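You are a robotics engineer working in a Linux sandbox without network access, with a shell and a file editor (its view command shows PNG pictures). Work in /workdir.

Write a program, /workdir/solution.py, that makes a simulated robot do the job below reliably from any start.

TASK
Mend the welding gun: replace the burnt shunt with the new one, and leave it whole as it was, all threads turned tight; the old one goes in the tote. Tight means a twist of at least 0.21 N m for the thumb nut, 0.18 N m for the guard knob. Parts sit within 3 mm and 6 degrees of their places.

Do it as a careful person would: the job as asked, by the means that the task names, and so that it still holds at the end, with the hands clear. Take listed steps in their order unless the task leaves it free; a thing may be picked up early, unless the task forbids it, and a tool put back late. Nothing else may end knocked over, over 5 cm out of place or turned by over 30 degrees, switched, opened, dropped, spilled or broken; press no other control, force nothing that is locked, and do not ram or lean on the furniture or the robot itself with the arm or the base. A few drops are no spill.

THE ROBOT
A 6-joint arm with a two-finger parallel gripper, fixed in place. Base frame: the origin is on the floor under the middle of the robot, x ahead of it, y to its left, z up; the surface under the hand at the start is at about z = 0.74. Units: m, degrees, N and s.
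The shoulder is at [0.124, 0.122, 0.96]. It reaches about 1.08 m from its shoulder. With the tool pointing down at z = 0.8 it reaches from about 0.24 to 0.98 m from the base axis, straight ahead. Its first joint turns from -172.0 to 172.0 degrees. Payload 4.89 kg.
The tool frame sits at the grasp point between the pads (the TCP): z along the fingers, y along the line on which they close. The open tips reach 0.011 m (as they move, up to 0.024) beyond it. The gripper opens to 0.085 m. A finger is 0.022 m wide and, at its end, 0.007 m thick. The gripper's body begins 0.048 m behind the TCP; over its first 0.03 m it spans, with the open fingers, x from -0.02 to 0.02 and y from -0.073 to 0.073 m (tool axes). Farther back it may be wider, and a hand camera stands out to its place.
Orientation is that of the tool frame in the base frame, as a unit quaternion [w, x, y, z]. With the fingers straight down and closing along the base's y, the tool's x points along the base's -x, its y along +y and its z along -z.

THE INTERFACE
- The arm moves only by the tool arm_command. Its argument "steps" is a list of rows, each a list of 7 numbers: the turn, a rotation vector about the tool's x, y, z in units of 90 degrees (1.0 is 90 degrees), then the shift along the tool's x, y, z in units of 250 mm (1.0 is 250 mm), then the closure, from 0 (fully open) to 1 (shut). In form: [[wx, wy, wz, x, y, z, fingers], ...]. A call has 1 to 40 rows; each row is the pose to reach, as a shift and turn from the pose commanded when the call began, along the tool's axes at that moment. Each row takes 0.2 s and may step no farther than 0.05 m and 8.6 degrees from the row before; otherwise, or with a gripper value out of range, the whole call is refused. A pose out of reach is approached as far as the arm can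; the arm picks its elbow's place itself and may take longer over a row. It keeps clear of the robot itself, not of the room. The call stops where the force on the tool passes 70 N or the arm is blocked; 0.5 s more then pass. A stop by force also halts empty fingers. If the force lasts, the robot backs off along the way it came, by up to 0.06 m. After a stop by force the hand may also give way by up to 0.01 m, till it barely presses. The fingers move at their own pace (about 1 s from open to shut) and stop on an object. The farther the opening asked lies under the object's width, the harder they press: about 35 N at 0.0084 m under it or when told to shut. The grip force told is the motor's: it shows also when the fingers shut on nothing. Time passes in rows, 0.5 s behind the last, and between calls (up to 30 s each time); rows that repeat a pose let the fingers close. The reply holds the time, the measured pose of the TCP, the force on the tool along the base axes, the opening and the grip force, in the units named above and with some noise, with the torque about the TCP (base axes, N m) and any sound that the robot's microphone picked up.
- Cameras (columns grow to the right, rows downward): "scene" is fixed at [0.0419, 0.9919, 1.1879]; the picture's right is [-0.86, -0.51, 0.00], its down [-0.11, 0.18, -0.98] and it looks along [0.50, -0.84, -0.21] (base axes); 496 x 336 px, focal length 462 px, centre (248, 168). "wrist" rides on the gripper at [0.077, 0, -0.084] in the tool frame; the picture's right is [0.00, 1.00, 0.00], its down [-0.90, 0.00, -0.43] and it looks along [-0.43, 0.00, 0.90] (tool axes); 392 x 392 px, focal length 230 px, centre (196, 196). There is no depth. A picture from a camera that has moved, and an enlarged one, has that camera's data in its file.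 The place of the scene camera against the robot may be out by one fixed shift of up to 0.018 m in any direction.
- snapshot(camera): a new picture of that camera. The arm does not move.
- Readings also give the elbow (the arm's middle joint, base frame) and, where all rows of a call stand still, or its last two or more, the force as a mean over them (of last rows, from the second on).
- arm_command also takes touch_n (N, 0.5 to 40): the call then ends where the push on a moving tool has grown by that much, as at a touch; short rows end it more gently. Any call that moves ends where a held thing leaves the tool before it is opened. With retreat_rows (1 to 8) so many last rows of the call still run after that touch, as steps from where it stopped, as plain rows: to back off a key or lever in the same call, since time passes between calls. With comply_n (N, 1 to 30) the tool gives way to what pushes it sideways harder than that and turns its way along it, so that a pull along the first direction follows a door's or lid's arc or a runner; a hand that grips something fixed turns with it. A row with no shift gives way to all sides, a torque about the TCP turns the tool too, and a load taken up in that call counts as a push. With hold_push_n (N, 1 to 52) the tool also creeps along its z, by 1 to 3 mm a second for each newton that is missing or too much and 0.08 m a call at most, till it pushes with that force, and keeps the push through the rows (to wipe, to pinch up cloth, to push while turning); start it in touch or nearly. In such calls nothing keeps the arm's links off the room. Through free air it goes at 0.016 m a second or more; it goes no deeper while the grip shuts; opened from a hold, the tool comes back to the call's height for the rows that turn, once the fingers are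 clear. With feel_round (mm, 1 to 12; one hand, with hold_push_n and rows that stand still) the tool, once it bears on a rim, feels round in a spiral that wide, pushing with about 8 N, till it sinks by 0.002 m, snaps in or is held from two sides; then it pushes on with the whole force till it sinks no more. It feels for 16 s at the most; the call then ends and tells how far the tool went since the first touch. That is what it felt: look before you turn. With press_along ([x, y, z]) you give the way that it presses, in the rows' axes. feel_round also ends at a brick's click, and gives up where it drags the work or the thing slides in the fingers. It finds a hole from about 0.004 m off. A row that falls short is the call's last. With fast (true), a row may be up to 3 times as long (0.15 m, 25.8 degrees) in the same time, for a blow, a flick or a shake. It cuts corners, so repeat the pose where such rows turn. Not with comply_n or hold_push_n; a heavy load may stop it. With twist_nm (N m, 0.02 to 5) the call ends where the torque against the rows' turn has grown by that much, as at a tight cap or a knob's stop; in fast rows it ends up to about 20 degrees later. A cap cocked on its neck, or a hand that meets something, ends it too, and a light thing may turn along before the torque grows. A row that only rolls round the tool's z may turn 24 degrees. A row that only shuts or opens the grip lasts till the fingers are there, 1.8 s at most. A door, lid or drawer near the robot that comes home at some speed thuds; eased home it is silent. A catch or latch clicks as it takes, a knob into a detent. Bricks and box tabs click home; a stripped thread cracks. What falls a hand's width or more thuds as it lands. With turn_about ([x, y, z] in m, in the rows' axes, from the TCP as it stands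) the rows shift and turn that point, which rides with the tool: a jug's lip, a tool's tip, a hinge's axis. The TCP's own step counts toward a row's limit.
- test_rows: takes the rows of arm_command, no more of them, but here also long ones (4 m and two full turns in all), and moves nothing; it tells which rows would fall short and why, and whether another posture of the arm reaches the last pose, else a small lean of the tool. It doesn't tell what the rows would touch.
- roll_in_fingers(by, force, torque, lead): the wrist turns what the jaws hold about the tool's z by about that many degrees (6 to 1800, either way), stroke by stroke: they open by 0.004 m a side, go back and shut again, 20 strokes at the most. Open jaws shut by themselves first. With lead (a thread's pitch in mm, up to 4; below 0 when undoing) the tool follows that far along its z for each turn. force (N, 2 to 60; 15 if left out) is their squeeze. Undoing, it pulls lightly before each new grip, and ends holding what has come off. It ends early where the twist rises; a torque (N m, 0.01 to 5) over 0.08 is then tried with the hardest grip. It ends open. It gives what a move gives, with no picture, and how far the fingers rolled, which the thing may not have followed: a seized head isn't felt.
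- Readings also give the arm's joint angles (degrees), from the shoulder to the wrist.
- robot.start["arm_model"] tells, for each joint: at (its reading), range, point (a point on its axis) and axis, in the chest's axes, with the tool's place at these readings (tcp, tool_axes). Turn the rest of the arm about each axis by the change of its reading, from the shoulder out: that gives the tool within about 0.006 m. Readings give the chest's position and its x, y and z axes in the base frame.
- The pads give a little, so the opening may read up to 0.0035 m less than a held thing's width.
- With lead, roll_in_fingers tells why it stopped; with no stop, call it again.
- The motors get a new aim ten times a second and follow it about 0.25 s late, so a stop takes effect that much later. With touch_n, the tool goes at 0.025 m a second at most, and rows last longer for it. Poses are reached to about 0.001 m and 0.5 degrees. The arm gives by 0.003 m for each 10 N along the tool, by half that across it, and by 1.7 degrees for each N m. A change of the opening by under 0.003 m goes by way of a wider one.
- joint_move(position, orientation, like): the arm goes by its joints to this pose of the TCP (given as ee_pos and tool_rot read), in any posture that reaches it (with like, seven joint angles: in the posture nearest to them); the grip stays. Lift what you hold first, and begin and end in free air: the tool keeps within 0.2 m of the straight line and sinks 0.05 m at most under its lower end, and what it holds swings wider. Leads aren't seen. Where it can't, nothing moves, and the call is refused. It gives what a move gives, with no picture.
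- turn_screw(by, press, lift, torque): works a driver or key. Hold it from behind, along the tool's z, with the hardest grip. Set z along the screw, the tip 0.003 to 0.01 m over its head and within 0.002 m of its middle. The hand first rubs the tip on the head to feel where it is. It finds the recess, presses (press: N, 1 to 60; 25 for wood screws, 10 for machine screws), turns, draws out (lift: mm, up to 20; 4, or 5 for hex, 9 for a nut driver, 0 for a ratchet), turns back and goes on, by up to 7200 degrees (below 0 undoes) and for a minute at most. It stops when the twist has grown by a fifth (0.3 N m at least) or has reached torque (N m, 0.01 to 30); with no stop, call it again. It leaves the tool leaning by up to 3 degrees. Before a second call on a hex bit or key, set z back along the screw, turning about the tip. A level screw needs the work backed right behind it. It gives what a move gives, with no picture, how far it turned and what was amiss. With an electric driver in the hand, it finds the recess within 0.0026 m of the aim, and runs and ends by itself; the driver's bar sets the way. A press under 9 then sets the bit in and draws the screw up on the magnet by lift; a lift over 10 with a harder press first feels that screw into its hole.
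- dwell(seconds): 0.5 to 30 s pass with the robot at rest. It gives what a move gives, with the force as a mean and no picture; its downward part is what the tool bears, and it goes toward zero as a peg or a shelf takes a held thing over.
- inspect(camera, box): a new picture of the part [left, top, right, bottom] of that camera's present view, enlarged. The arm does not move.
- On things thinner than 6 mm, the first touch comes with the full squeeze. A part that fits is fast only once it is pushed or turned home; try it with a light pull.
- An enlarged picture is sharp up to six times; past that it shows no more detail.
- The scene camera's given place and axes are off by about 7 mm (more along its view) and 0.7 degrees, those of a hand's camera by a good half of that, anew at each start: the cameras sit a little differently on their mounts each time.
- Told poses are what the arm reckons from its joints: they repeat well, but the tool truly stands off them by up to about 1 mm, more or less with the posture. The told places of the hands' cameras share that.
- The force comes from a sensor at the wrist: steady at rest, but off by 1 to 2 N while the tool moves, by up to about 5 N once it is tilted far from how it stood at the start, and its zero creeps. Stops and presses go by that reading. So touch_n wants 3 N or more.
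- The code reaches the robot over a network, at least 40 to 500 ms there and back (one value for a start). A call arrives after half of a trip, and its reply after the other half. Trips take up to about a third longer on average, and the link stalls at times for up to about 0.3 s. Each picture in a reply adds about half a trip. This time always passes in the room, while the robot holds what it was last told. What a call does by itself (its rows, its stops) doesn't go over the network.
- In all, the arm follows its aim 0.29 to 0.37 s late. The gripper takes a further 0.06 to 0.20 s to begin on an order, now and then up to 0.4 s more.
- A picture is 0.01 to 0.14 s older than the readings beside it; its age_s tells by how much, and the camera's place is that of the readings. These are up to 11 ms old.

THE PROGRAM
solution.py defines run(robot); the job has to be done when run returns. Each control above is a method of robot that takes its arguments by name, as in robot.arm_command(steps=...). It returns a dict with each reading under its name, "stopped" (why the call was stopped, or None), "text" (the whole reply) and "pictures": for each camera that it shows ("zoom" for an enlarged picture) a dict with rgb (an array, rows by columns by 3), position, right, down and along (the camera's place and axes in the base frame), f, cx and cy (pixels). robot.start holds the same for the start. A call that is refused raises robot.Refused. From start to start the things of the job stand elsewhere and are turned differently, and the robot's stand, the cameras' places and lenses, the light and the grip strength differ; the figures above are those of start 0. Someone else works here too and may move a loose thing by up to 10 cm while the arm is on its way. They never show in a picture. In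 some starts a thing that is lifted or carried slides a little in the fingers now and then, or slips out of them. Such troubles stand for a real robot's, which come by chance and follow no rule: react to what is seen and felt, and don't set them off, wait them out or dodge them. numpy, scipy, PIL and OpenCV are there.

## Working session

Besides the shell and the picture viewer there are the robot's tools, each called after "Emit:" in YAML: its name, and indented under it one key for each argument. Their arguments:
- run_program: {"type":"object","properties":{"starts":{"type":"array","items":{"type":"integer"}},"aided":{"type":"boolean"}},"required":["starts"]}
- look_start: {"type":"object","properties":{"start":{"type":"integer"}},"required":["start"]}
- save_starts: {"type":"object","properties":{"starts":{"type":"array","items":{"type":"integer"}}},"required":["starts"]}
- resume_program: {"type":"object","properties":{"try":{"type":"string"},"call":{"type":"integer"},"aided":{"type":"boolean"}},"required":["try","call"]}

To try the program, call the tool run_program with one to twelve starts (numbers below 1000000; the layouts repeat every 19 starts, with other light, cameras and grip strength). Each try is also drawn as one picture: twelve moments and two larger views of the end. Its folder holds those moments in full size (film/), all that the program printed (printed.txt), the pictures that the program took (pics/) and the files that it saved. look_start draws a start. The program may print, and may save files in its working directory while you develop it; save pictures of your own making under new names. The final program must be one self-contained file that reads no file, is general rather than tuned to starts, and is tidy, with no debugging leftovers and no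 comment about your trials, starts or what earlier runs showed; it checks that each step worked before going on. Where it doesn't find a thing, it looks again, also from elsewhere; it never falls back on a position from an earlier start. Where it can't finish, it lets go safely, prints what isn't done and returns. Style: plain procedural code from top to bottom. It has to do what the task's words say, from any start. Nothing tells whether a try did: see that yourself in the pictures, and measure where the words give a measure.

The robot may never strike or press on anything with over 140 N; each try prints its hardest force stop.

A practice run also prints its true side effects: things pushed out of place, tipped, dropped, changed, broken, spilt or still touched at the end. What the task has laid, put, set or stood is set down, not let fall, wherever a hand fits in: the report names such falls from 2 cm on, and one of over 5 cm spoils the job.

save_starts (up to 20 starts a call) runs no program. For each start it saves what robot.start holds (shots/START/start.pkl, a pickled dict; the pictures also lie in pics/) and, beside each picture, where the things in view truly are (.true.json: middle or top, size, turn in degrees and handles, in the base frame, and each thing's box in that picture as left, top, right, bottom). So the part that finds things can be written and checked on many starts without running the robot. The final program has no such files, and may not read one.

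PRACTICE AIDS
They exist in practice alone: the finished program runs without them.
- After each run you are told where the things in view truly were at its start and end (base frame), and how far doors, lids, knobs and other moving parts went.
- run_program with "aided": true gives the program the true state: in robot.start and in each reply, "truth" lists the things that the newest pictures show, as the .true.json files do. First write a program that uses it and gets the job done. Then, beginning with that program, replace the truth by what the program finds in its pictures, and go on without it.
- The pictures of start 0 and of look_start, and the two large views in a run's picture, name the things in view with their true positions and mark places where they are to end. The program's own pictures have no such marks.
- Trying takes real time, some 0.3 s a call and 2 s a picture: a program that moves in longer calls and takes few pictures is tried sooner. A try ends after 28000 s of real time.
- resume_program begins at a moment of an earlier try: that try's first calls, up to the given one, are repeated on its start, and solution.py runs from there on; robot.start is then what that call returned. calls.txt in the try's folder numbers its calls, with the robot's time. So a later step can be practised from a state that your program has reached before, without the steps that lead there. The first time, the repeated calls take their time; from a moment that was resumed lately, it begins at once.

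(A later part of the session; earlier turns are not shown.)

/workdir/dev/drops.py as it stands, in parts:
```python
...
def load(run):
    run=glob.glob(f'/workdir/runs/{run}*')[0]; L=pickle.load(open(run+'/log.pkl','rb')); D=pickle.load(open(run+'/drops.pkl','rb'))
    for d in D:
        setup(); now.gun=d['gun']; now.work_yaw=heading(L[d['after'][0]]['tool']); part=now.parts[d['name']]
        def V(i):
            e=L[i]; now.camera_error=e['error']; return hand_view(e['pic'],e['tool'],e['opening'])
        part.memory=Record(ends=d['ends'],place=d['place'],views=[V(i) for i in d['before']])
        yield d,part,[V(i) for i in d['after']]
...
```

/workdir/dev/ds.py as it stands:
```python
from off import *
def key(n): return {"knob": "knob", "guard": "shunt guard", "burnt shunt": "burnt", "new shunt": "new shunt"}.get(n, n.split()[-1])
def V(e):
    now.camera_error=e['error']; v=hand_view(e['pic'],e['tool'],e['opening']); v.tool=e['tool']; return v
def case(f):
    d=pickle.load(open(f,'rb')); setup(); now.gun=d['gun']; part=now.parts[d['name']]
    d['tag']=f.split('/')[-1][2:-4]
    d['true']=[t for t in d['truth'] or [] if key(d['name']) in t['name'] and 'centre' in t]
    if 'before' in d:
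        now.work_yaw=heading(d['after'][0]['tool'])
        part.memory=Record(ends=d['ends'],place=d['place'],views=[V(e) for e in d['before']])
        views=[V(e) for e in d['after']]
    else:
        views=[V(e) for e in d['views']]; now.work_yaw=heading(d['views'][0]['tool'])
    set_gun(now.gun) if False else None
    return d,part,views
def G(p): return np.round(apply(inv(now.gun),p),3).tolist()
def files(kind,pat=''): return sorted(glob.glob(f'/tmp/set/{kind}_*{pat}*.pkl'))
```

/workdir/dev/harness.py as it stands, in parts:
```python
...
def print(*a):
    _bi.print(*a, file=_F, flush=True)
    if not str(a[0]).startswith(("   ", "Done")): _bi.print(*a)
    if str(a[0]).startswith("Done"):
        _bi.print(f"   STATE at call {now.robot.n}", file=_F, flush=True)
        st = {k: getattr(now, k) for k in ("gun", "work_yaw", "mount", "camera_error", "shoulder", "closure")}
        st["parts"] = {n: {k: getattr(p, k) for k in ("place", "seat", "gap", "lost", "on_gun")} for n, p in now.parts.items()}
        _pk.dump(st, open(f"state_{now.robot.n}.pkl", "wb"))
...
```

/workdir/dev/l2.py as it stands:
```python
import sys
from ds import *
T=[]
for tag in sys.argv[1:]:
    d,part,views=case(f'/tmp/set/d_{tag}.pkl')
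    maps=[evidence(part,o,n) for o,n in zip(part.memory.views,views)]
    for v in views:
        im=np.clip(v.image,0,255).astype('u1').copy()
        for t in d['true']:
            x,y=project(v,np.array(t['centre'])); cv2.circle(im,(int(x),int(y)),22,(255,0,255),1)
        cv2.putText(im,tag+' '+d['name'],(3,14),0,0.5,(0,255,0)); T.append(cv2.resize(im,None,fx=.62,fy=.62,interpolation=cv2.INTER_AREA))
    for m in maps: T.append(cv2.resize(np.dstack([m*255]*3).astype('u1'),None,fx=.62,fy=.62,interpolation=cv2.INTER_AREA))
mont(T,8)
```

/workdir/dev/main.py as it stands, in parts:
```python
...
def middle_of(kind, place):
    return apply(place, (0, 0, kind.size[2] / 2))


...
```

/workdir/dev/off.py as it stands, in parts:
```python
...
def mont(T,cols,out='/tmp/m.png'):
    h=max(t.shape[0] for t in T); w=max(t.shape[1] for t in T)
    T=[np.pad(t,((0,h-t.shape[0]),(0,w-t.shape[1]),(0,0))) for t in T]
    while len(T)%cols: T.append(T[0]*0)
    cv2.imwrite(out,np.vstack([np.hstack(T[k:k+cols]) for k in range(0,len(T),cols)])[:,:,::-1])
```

View /tmp/m.png

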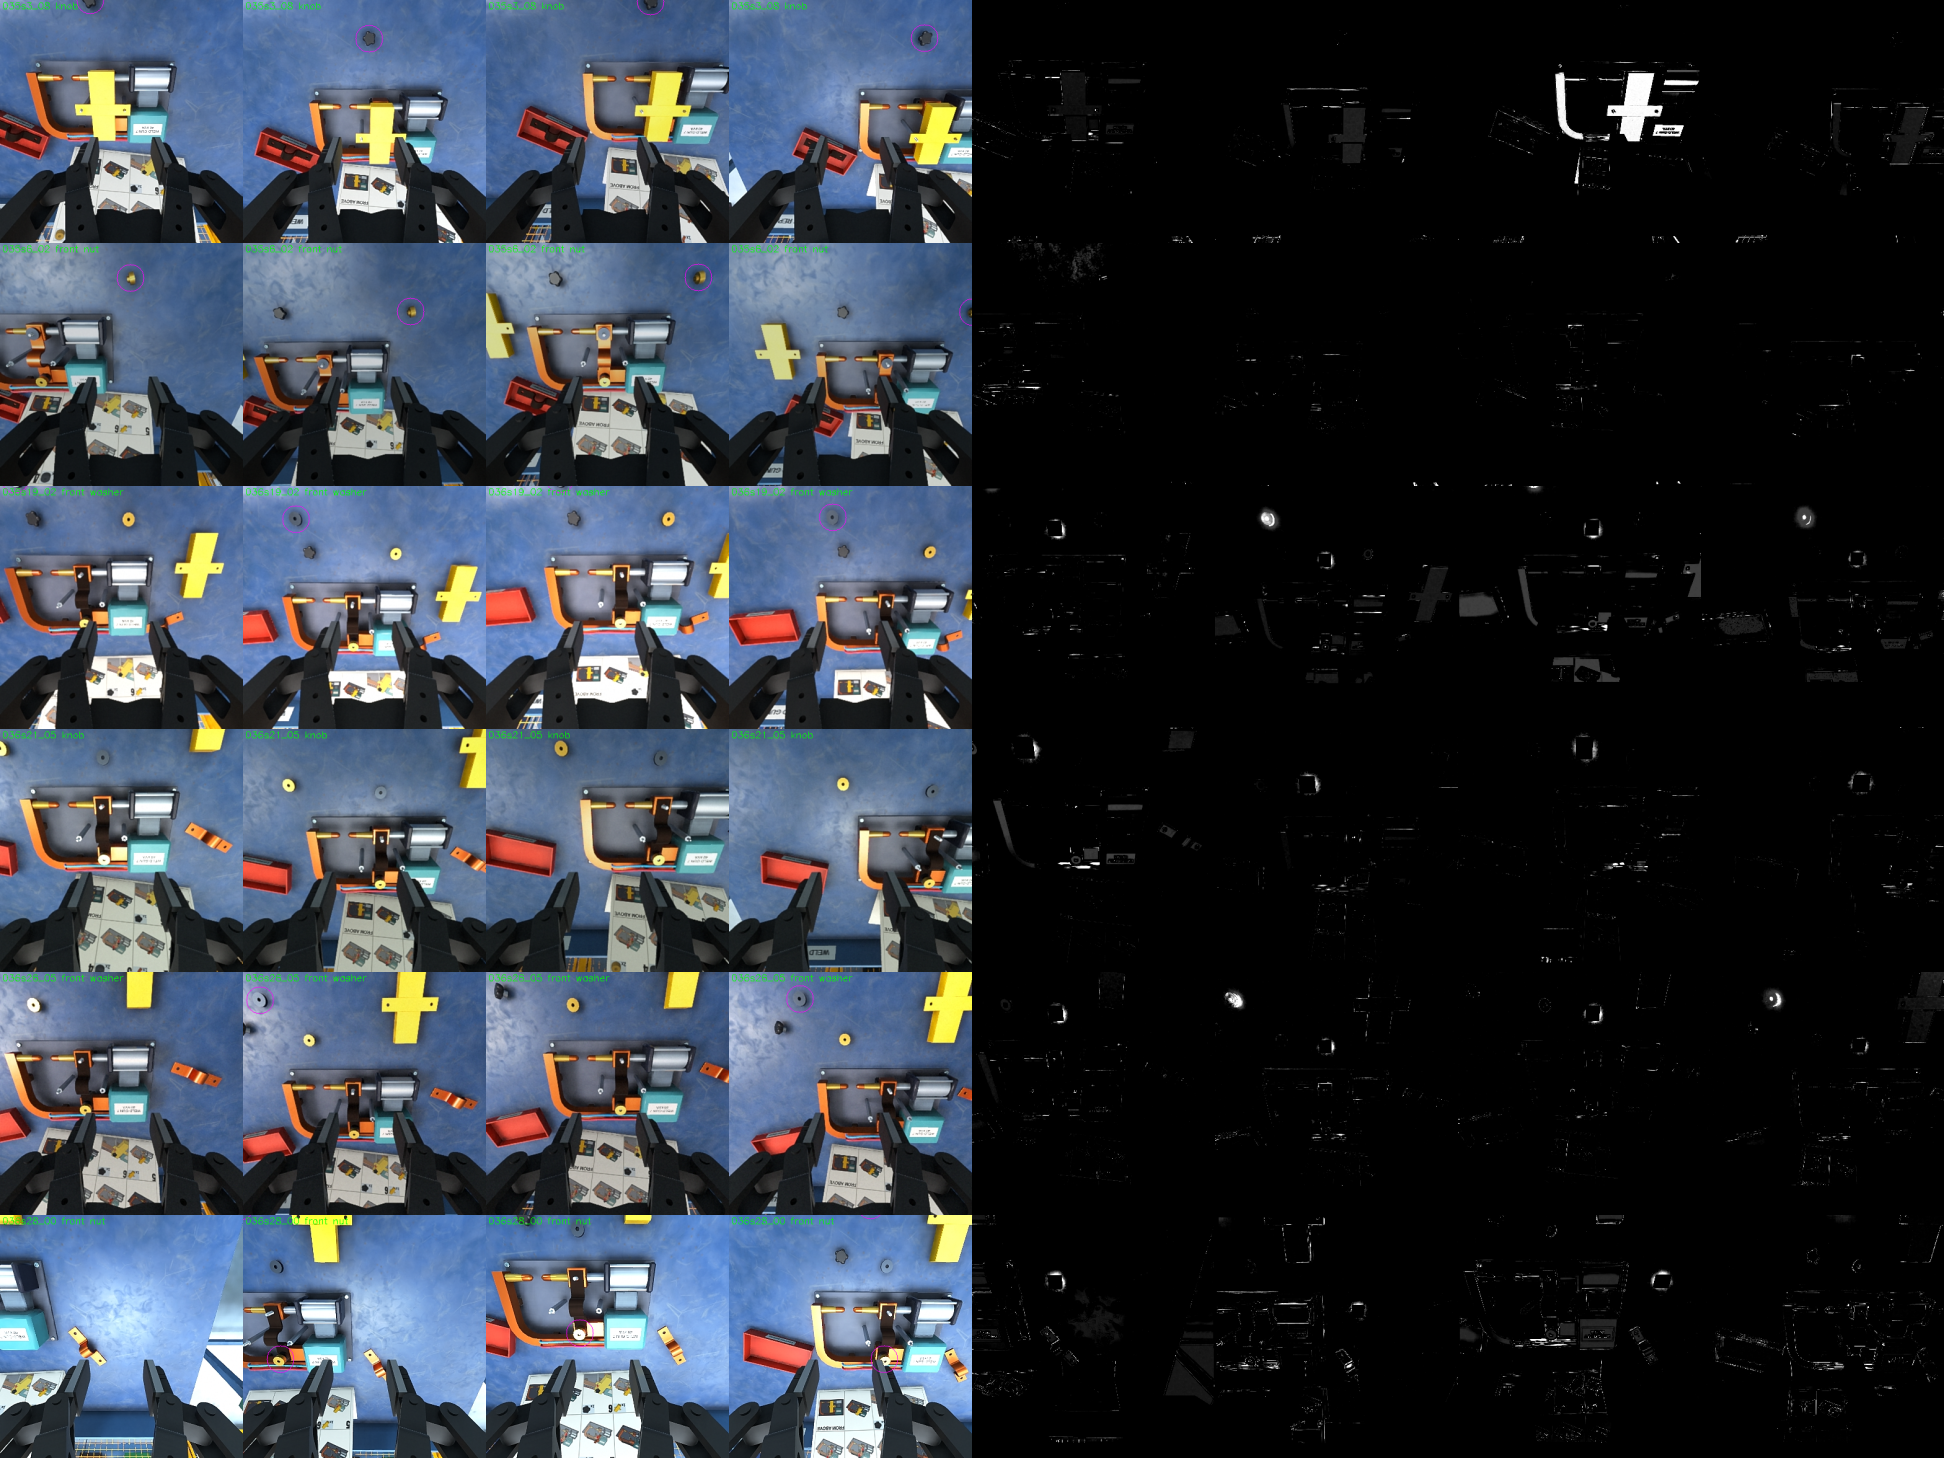

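```bash
cd /workdir/dev; cat > l3.py <<'EOF'
from ds import *
import collections
seen=set(); rows=[]
for f in files('e'):
    d,part,views=case(f)
    near=[t for t in d['true'] if norm(np.subtract(t['centre'],d['point'])[:2])<0.03]
    sig=(d['tag'][:6],d['name'],tuple(np.round(d['point'][:2]/0.015)), near[0].get('tilt') if near else None)
    if sig in seen: continue
    seen.add(sig)
    m=middle_of(part.kind,d['pose'])
    if near: t=near[0]; print('T',d['tag'],d['name'],G(t['centre']),'tilt',t.get('tilt'),'| merit %.2f'%d['merit'],'err',np.round((m-t['centre'])*1e3,1),'tilt %.0f'%np.degrees(np.arccos(d['pose'][2,2])))
    else: print('F',d['tag'],d['name'],G(d['point']),'| merit %.2f'%d['merit'],G(m))
EOF
python l3.py > /tmp/l3.txt; grep ^T /tmp/l3.txt; grep -c ^F /tmp/l3.txt; grep ^F /tmp/l3.txt | sort -t'|' -k2 -r | head -30; python - <<'EOF'
import pickle
d=pickle.load(open('/tmp/set/e_036s29_00.pkl','rb')); print([t for t in d['truth'] if 'knob' in t['name']])
EOF
```

```text
T 036s19_00 front nut [-0.272, 0.254, 0.009] tilt 180 | merit 1.20 err [ 0.  -1.1 -2. ] tilt 4
T 036s19_07 knob [-0.263, 0.089, 0.016] tilt 90 | merit 0.83 err [ 0.3 -0.5 -2.5] tilt 94
T 036s19_08 knob [-0.263, 0.089, 0.016] tilt 90 | merit 0.82 err [-0.1 -0.6 -2. ] tilt 94
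T 036s19_10 front nut [-0.196, 0.116, 0.012] tilt 42 | merit 1.17 err [-0.8 -0.7 -1. ] tilt 40
T 036s19_14 front nut [-0.196, 0.116, 0.012] tilt 42 | merit 1.11 err [-2.5 -0.3 -2.3] tilt 6
T 036s19_15 front nut [-0.17, -0.092, 0.009] tilt 180 | merit 1.20 err [ 0.1 -0.7 -2. ] tilt 4
T 036s19_20 front nut [-0.191, -0.119, 0.009] tilt 180 | merit 1.20 err [-0.1 -1.3 -2. ] tilt 5
T 036s19_22 front nut [-0.191, -0.119, 0.009] tilt 180 | merit 0.46 err [-6.2  6.5 46. ] tilt 22
T 036s19_55 front nut [-0.19, 0.121, 0.009] tilt 180 | merit 1.20 err [-0.7 -1.1 -2. ] tilt 5
T 036s20_03 front nut [-0.189, -0.251, 0.015] tilt 90 | merit 1.00 err [-0.2 -0.7 -1.5] tilt 86
T 036s20_04 front washer [-0.277, -0.213, 0.016] tilt 90 | merit 0.92 err [ -1.7  -0.9 -13.5] tilt 15
T 036s20_07 front washer [-0.277, -0.213, 0.016] tilt 90 | merit 0.83 err [  3.   -1.1 -10.1] tilt 19
T 036s21_04 front nut [-0.213, 0.005, 0.009] tilt 180 | merit 1.20 err [-0.1  0.5 -2.2] tilt 5
T 036s21_07 front nut [-0.213, 0.005, 0.009] tilt 180 | merit 1.14 err [-1.7  0.5 -2.2] tilt 10
T 036s22_00 knob [-0.158, -0.199, 0.017] tilt 90 | merit 0.76 err [-0.1  0.5 -2.9] tilt 94
T 036s22_02 knob [-0.158, -0.199, 0.017] tilt 90 | merit 0.41 err [-4.   8.  28.4] tilt 110
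T 036s22_20 front washer [-0.21, -0.146, 0.016] tilt 90 | merit 1.29 err [-0.3 -0.5 -1.4] tilt 89
T 036s22_23 front washer [-0.21, -0.146, 0.016] tilt 90 | merit 1.32 err [-0.4 -0.4 -1.6] tilt 90
T 036s23_00 knob [-0.165, -0.045, 0.016] tilt 90 | merit 0.88 err [-1.5  1.6 -1. ] tilt 99
T 036s25_01 knob [-0.251, -0.106, 0.011] tilt 180 | merit 0.94 err [-0.5 -0.3  0.2] tilt 178
T 036s26_01 knob [-0.217, -0.293, 0.013] tilt 47 | merit 0.81 err [ 0.2 -3.9  1.1] tilt 160
T 036s26_05 front nut [-0.198, -0.061, 0.009] tilt 180 | merit 1.21 err [ 0.2 -0.1 -1.8] tilt 1
T 036s26_10 front nut [-0.188, -0.14, 0.009] tilt 180 | merit 1.22 err [-0.5 -0.5 -1.8] tilt 0
T 036s26_14 front nut [-0.191, -0.14, 0.009] tilt 180 | merit 1.23 err [-0.3 -0.3 -1.8] tilt 3
T 036s26_15 front nut [-0.269, -0.061, 0.009] tilt 180 | merit 1.22 err [-0.3 -0.  -1.8] tilt 5
T 036s26_17 front nut [-0.269, -0.061, 0.009] tilt 180 | merit 0.49 err [-1.5 -7.7 41.2] tilt 12
T 036s27_00 front nut [-0.129, -0.003, 0.009] tilt 180 | merit 1.21 err [-0.  -0.2 -1.8] tilt 1
T 036s27_05 front nut [-0.155, 0.075, 0.009] tilt 180 | merit 1.22 err [-0.4  0.3 -1.8] tilt 4
T 036s27_07 front nut [-0.155, 0.075, 0.009] tilt 180 | merit 0.75 err [-0.2 -3.2 21.2] tilt 10
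T 036s27_10 front nut [-0.17, -0.12, 0.01] tilt 177 | merit 1.23 err [ 0.1  0.8 -2.8] tilt 1
T 036s27_17 front nut [-0.17, -0.12, 0.009] tilt 180 | merit 1.24 err [ 0.1 -0.1 -1.8] tilt 4
T 036s27_49 front nut [-0.171, -0.118, 0.009] tilt 179 | merit 1.25 err [-0.2 -0.1 -1.8] tilt 5
T 036s28_05 knob [-0.231, -0.09, 0.01] tilt 180 | merit 0.88 err [-0.7 -1.5  1.1] tilt 176
T 036s28_08 knob [-0.231, -0.09, 0.01] tilt 180 | merit 0.86 err [-1.2 -1.1  0.6] tilt 174
T 036s29_00 knob [-0.124, -0.134, 0.016] tilt 90 | merit 0.81 err [ 0.3 -0.2 -2. ] tilt 94
T 036s29_02 knob [-0.124, -0.134, 0.016] tilt 90 | merit 0.69 err [ 0.4 -1.7 19. ] tilt 84
T 036s29_07 knob [-0.124, -0.134, 0.016] tilt 90 | merit 0.66 err [36.8 27.3 84. ] tilt 81
T 036s29_17 knob [-0.124, -0.134, 0.016] tilt 90 | merit 0.79 err [ 13.3 -12.1  -4.1] tilt 95
T 036s30_00 front nut [-0.215, 0.069, 0.014] tilt 90 | merit 0.99 err [ 0.5  1.4 -0.1] tilt 88
T 036s30_06 knob [-0.138, 0.208, 0.011] tilt 180 | merit 0.94 err [-0.7  0.5 -0.2] tilt 172
T 036s30_07 knob [-0.138, 0.208, 0.011] tilt 180 | merit 0.49 err [-0.3 -4.5 29.2] tilt 175
165
F 036s27_18 front nut [-0.08, -0.309, 0.09] | merit 1.14 [-0.08, -0.317, 0.105]
F 036s27_16 front nut [-0.156, -0.305, 0.05] | merit 1.13 [-0.149, -0.308, 0.032]
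F 036s27_36 front nut [-0.153, -0.317, 0.035] | merit 1.12 [-0.148, -0.307, 0.029]
F 036s20_15 front washer [0.093, -0.046, 0.08] | merit 1.10 [0.115, -0.053, 0.089]
F 036s20_05 front washer [0.076, -0.034, 0.105] | merit 1.10 [0.103, -0.037, 0.111]
F 036s20_06 front washer [0.104, -0.048, 0.07] | merit 1.09 [0.119, -0.034, 0.081]
F 036s27_46 front nut [-0.15, -0.327, 0.005] | merit 1.08 [-0.147, -0.314, 0.008]
F 036s27_15 front nut [-0.05, -0.288, 0.005] | merit 1.08 [-0.063, -0.276, 0.01]
F 036s27_19 front nut [-0.076, -0.338, 0.025] | merit 1.07 [-0.074, -0.366, 0.016]
F 036s27_27 front nut [-0.072, -0.368, 0.025] | merit 1.07 [-0.063, -0.365, 0.018]
F 036s19_64 front nut [-0.056, 0.313, 0.03] | merit 1.07 [-0.047, 0.306, 0.03]
F 036s27_26 front nut [-0.042, -0.33, 0.01] | merit 1.07 [-0.047, -0.333, 0.03]
F 036s27_52 front nut [-0.083, -0.331, 0.035] | merit 1.06 [-0.092, -0.333, 0.03]
F 036s27_38 front nut [-0.061, -0.315, 0.05] | merit 1.06 [-0.046, -0.307, 0.03]
F 036s27_50 front nut [-0.121, -0.331, 0.025] | merit 1.05 [-0.092, -0.333, 0.031]
F 036s26_33 front nut [-0.267, 0.084, 0.085] | merit 1.04 [-0.276, 0.105, 0.067]
F 036s19_65 front nut [-0.08, 0.295, 0.08] | merit 1.04 [-0.08, 0.306, 0.099]
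F 036s27_14 front nut [-0.072, -0.322, 0.07] | merit 1.02 [-0.07, -0.297, 0.069]
F 036s27_35 front nut [-0.157, -0.287, 0.08] | merit 1.01 [-0.151, -0.312, 0.061]
F 036s25_02 knob [0.09, -0.03, 0.08] | merit 0.99 [0.074, -0.052, 0.083]
F 036s19_60 front nut [-0.059, -0.058, 0.035] | merit 0.99 [-0.064, -0.043, 0.043]
F 036s19_43 front nut [-0.062, -0.04, 0.055] | merit 0.97 [-0.064, -0.045, 0.044]
F 036s21_01 knob [0.082, -0.031, 0.095] | merit 0.96 [0.073, -0.054, 0.084]
F 036s25_17 knob [0.075, -0.027, 0.105] | merit 0.96 [0.072, -0.049, 0.088]
F 036s19_63 front nut [-0.161, 0.298, 0.09] | merit 0.95 [-0.153, 0.307, 0.071]
F 036s26_06 front nut [-0.191, -0.09, 0.005] | merit 0.94 [-0.197, -0.065, 0.009]
F 036s27_34 front nut [-0.04, -0.357, 0.005] | merit 0.93 [-0.04, -0.339, 0.019]
F 036s27_20 front nut [-0.122, -0.292, 0.105] | merit 0.92 [-0.092, -0.292, 0.107]
F 036s19_59 front nut [-0.077, -0.034, 0.075] | merit 0.91 [-0.066, -0.037, 0.058]
F 036s28_02 front nut [0.096, 0.042, 0.08] | merit 0.90 [0.077, 0.045, 0.068]
[{'name': 'guard knob', 'centre': [0.319, -0.51, 0.756], 'size': [0.034, 0.032, 0.023], 'yaw': 123.0, 'tilt': 90, 'foot_top_z': [0.735, 0.777]}]
```

```bash
cd /workdir/dev; cat > l4.py <<'EOF'
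import sys
from ds import *
T=[]
for tag in sys.argv[1:]:
    d,part,views=case(f'/tmp/set/e_{tag}.pkl')
    for v in views:
        im=np.clip(v.image,0,255).astype('u1').copy()
        cv2.putText(im,tag+' '+d['name'],(3,14),0,0.5,(0,255,0)); T.append(cv2.resize(im,None,fx=.8,fy=.8,interpolation=cv2.INTER_AREA))
mont(T,6)
EOF
python l4.py 036s19_07 036s22_00 036s25_01 036s26_01 036s19_10 036s20_03 036s19_00 036s20_04 036s22_20 036s29_00
```

```text
(no output)
```

View /tmp/m.png

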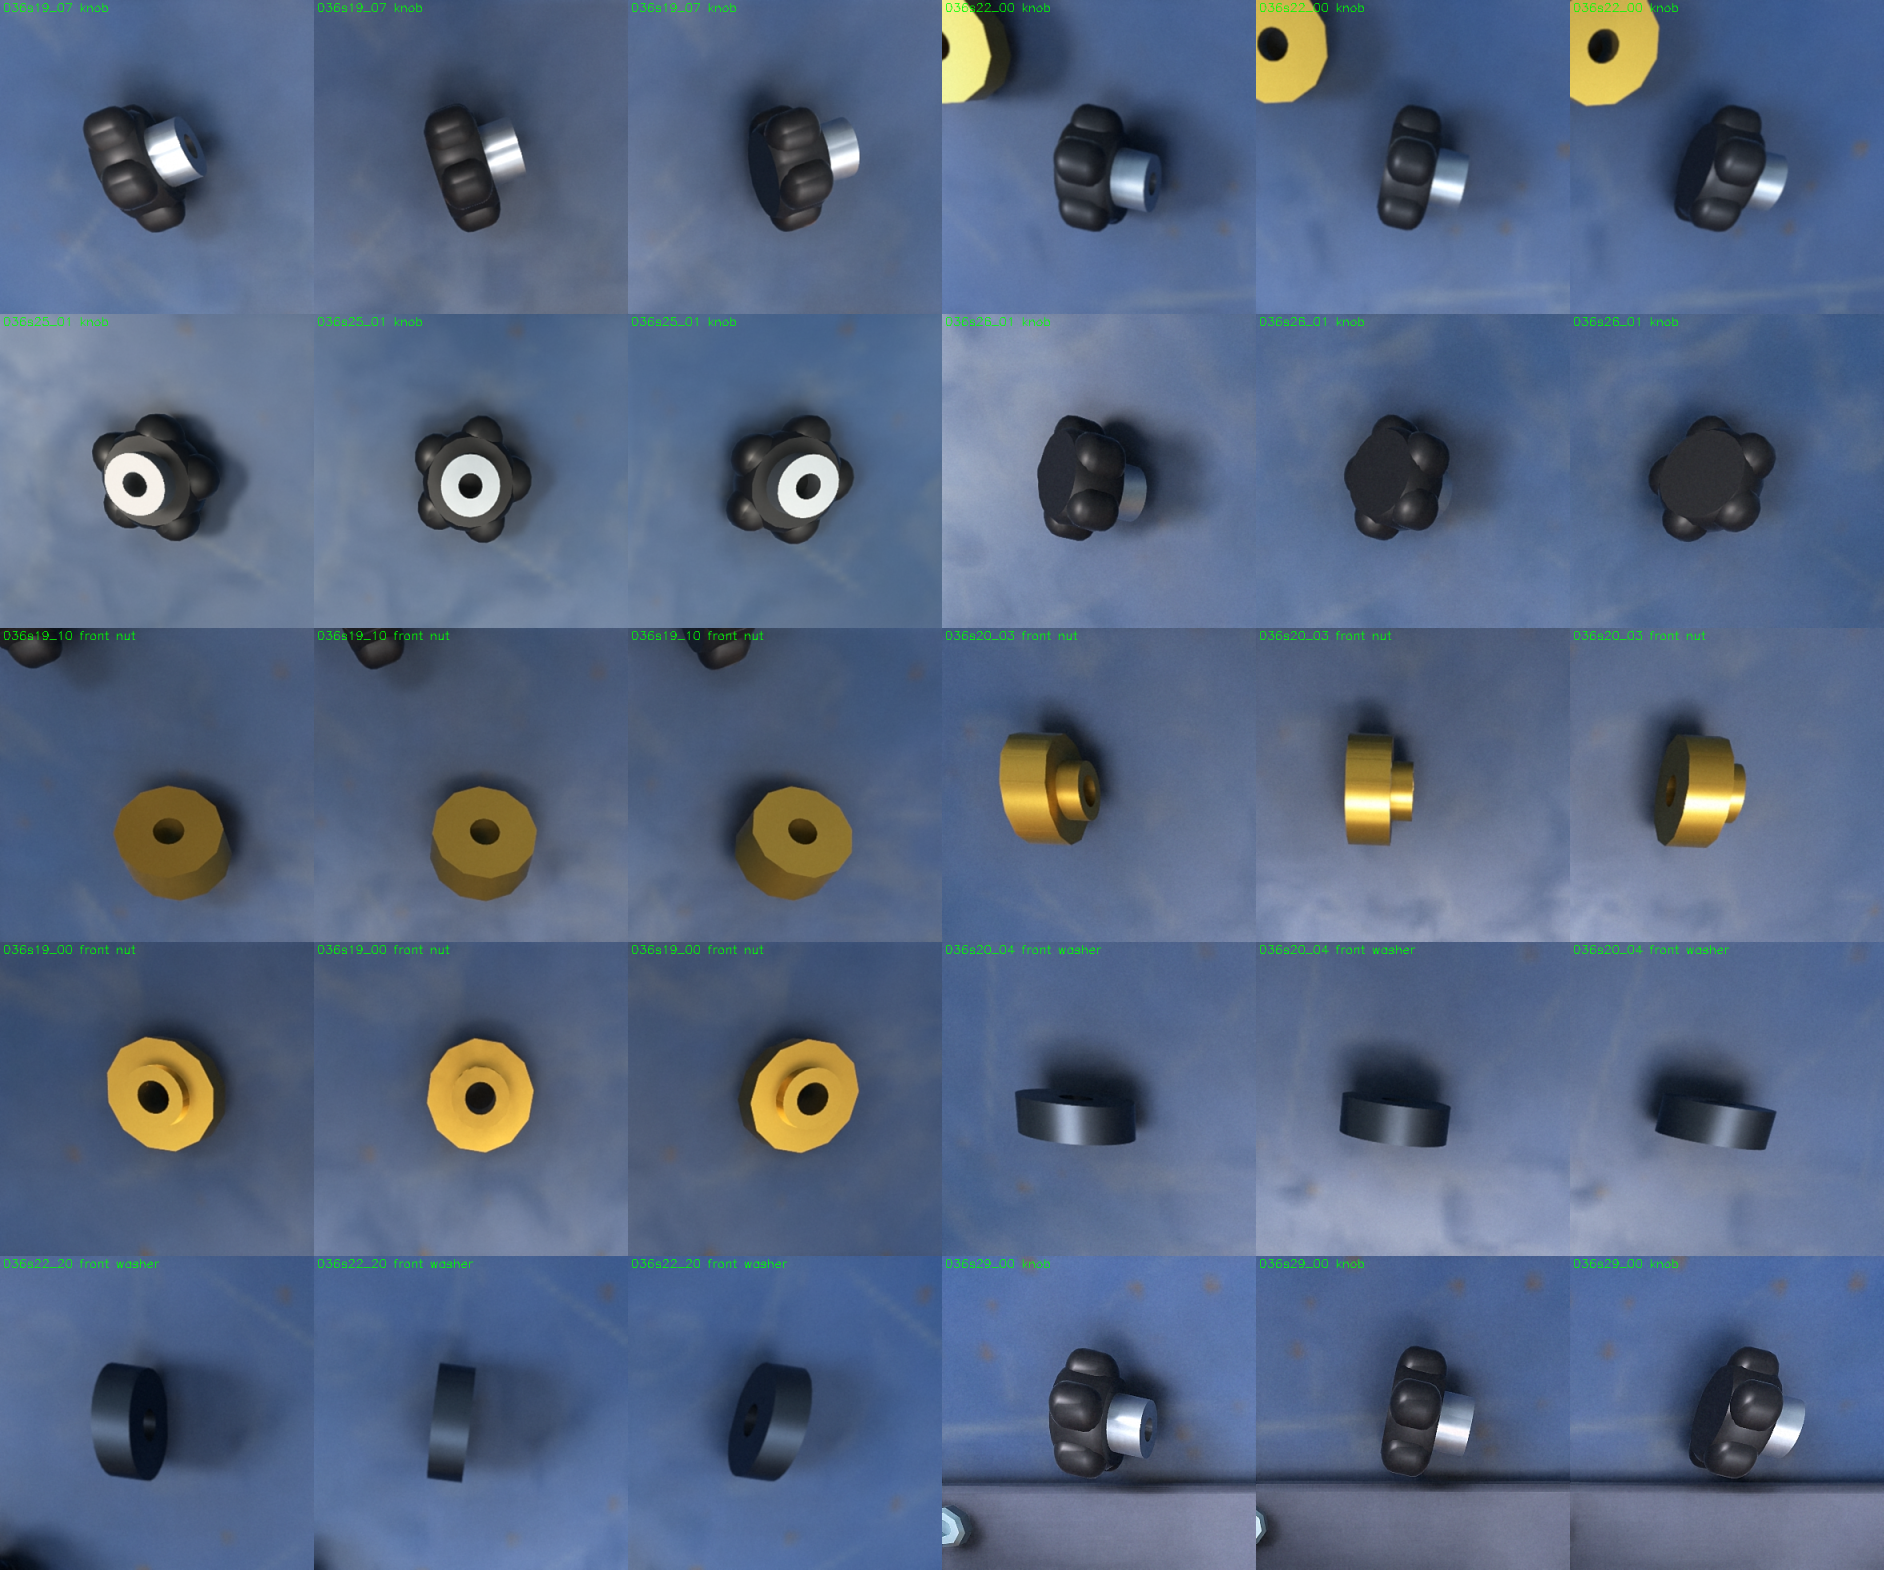

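```bash
cd /workdir/dev; python l2.py 036s22_06 036s24_06 036s25_01 036s26_08 036s28_06 036s20_00 036s24_09
```

```text
(no output)
```

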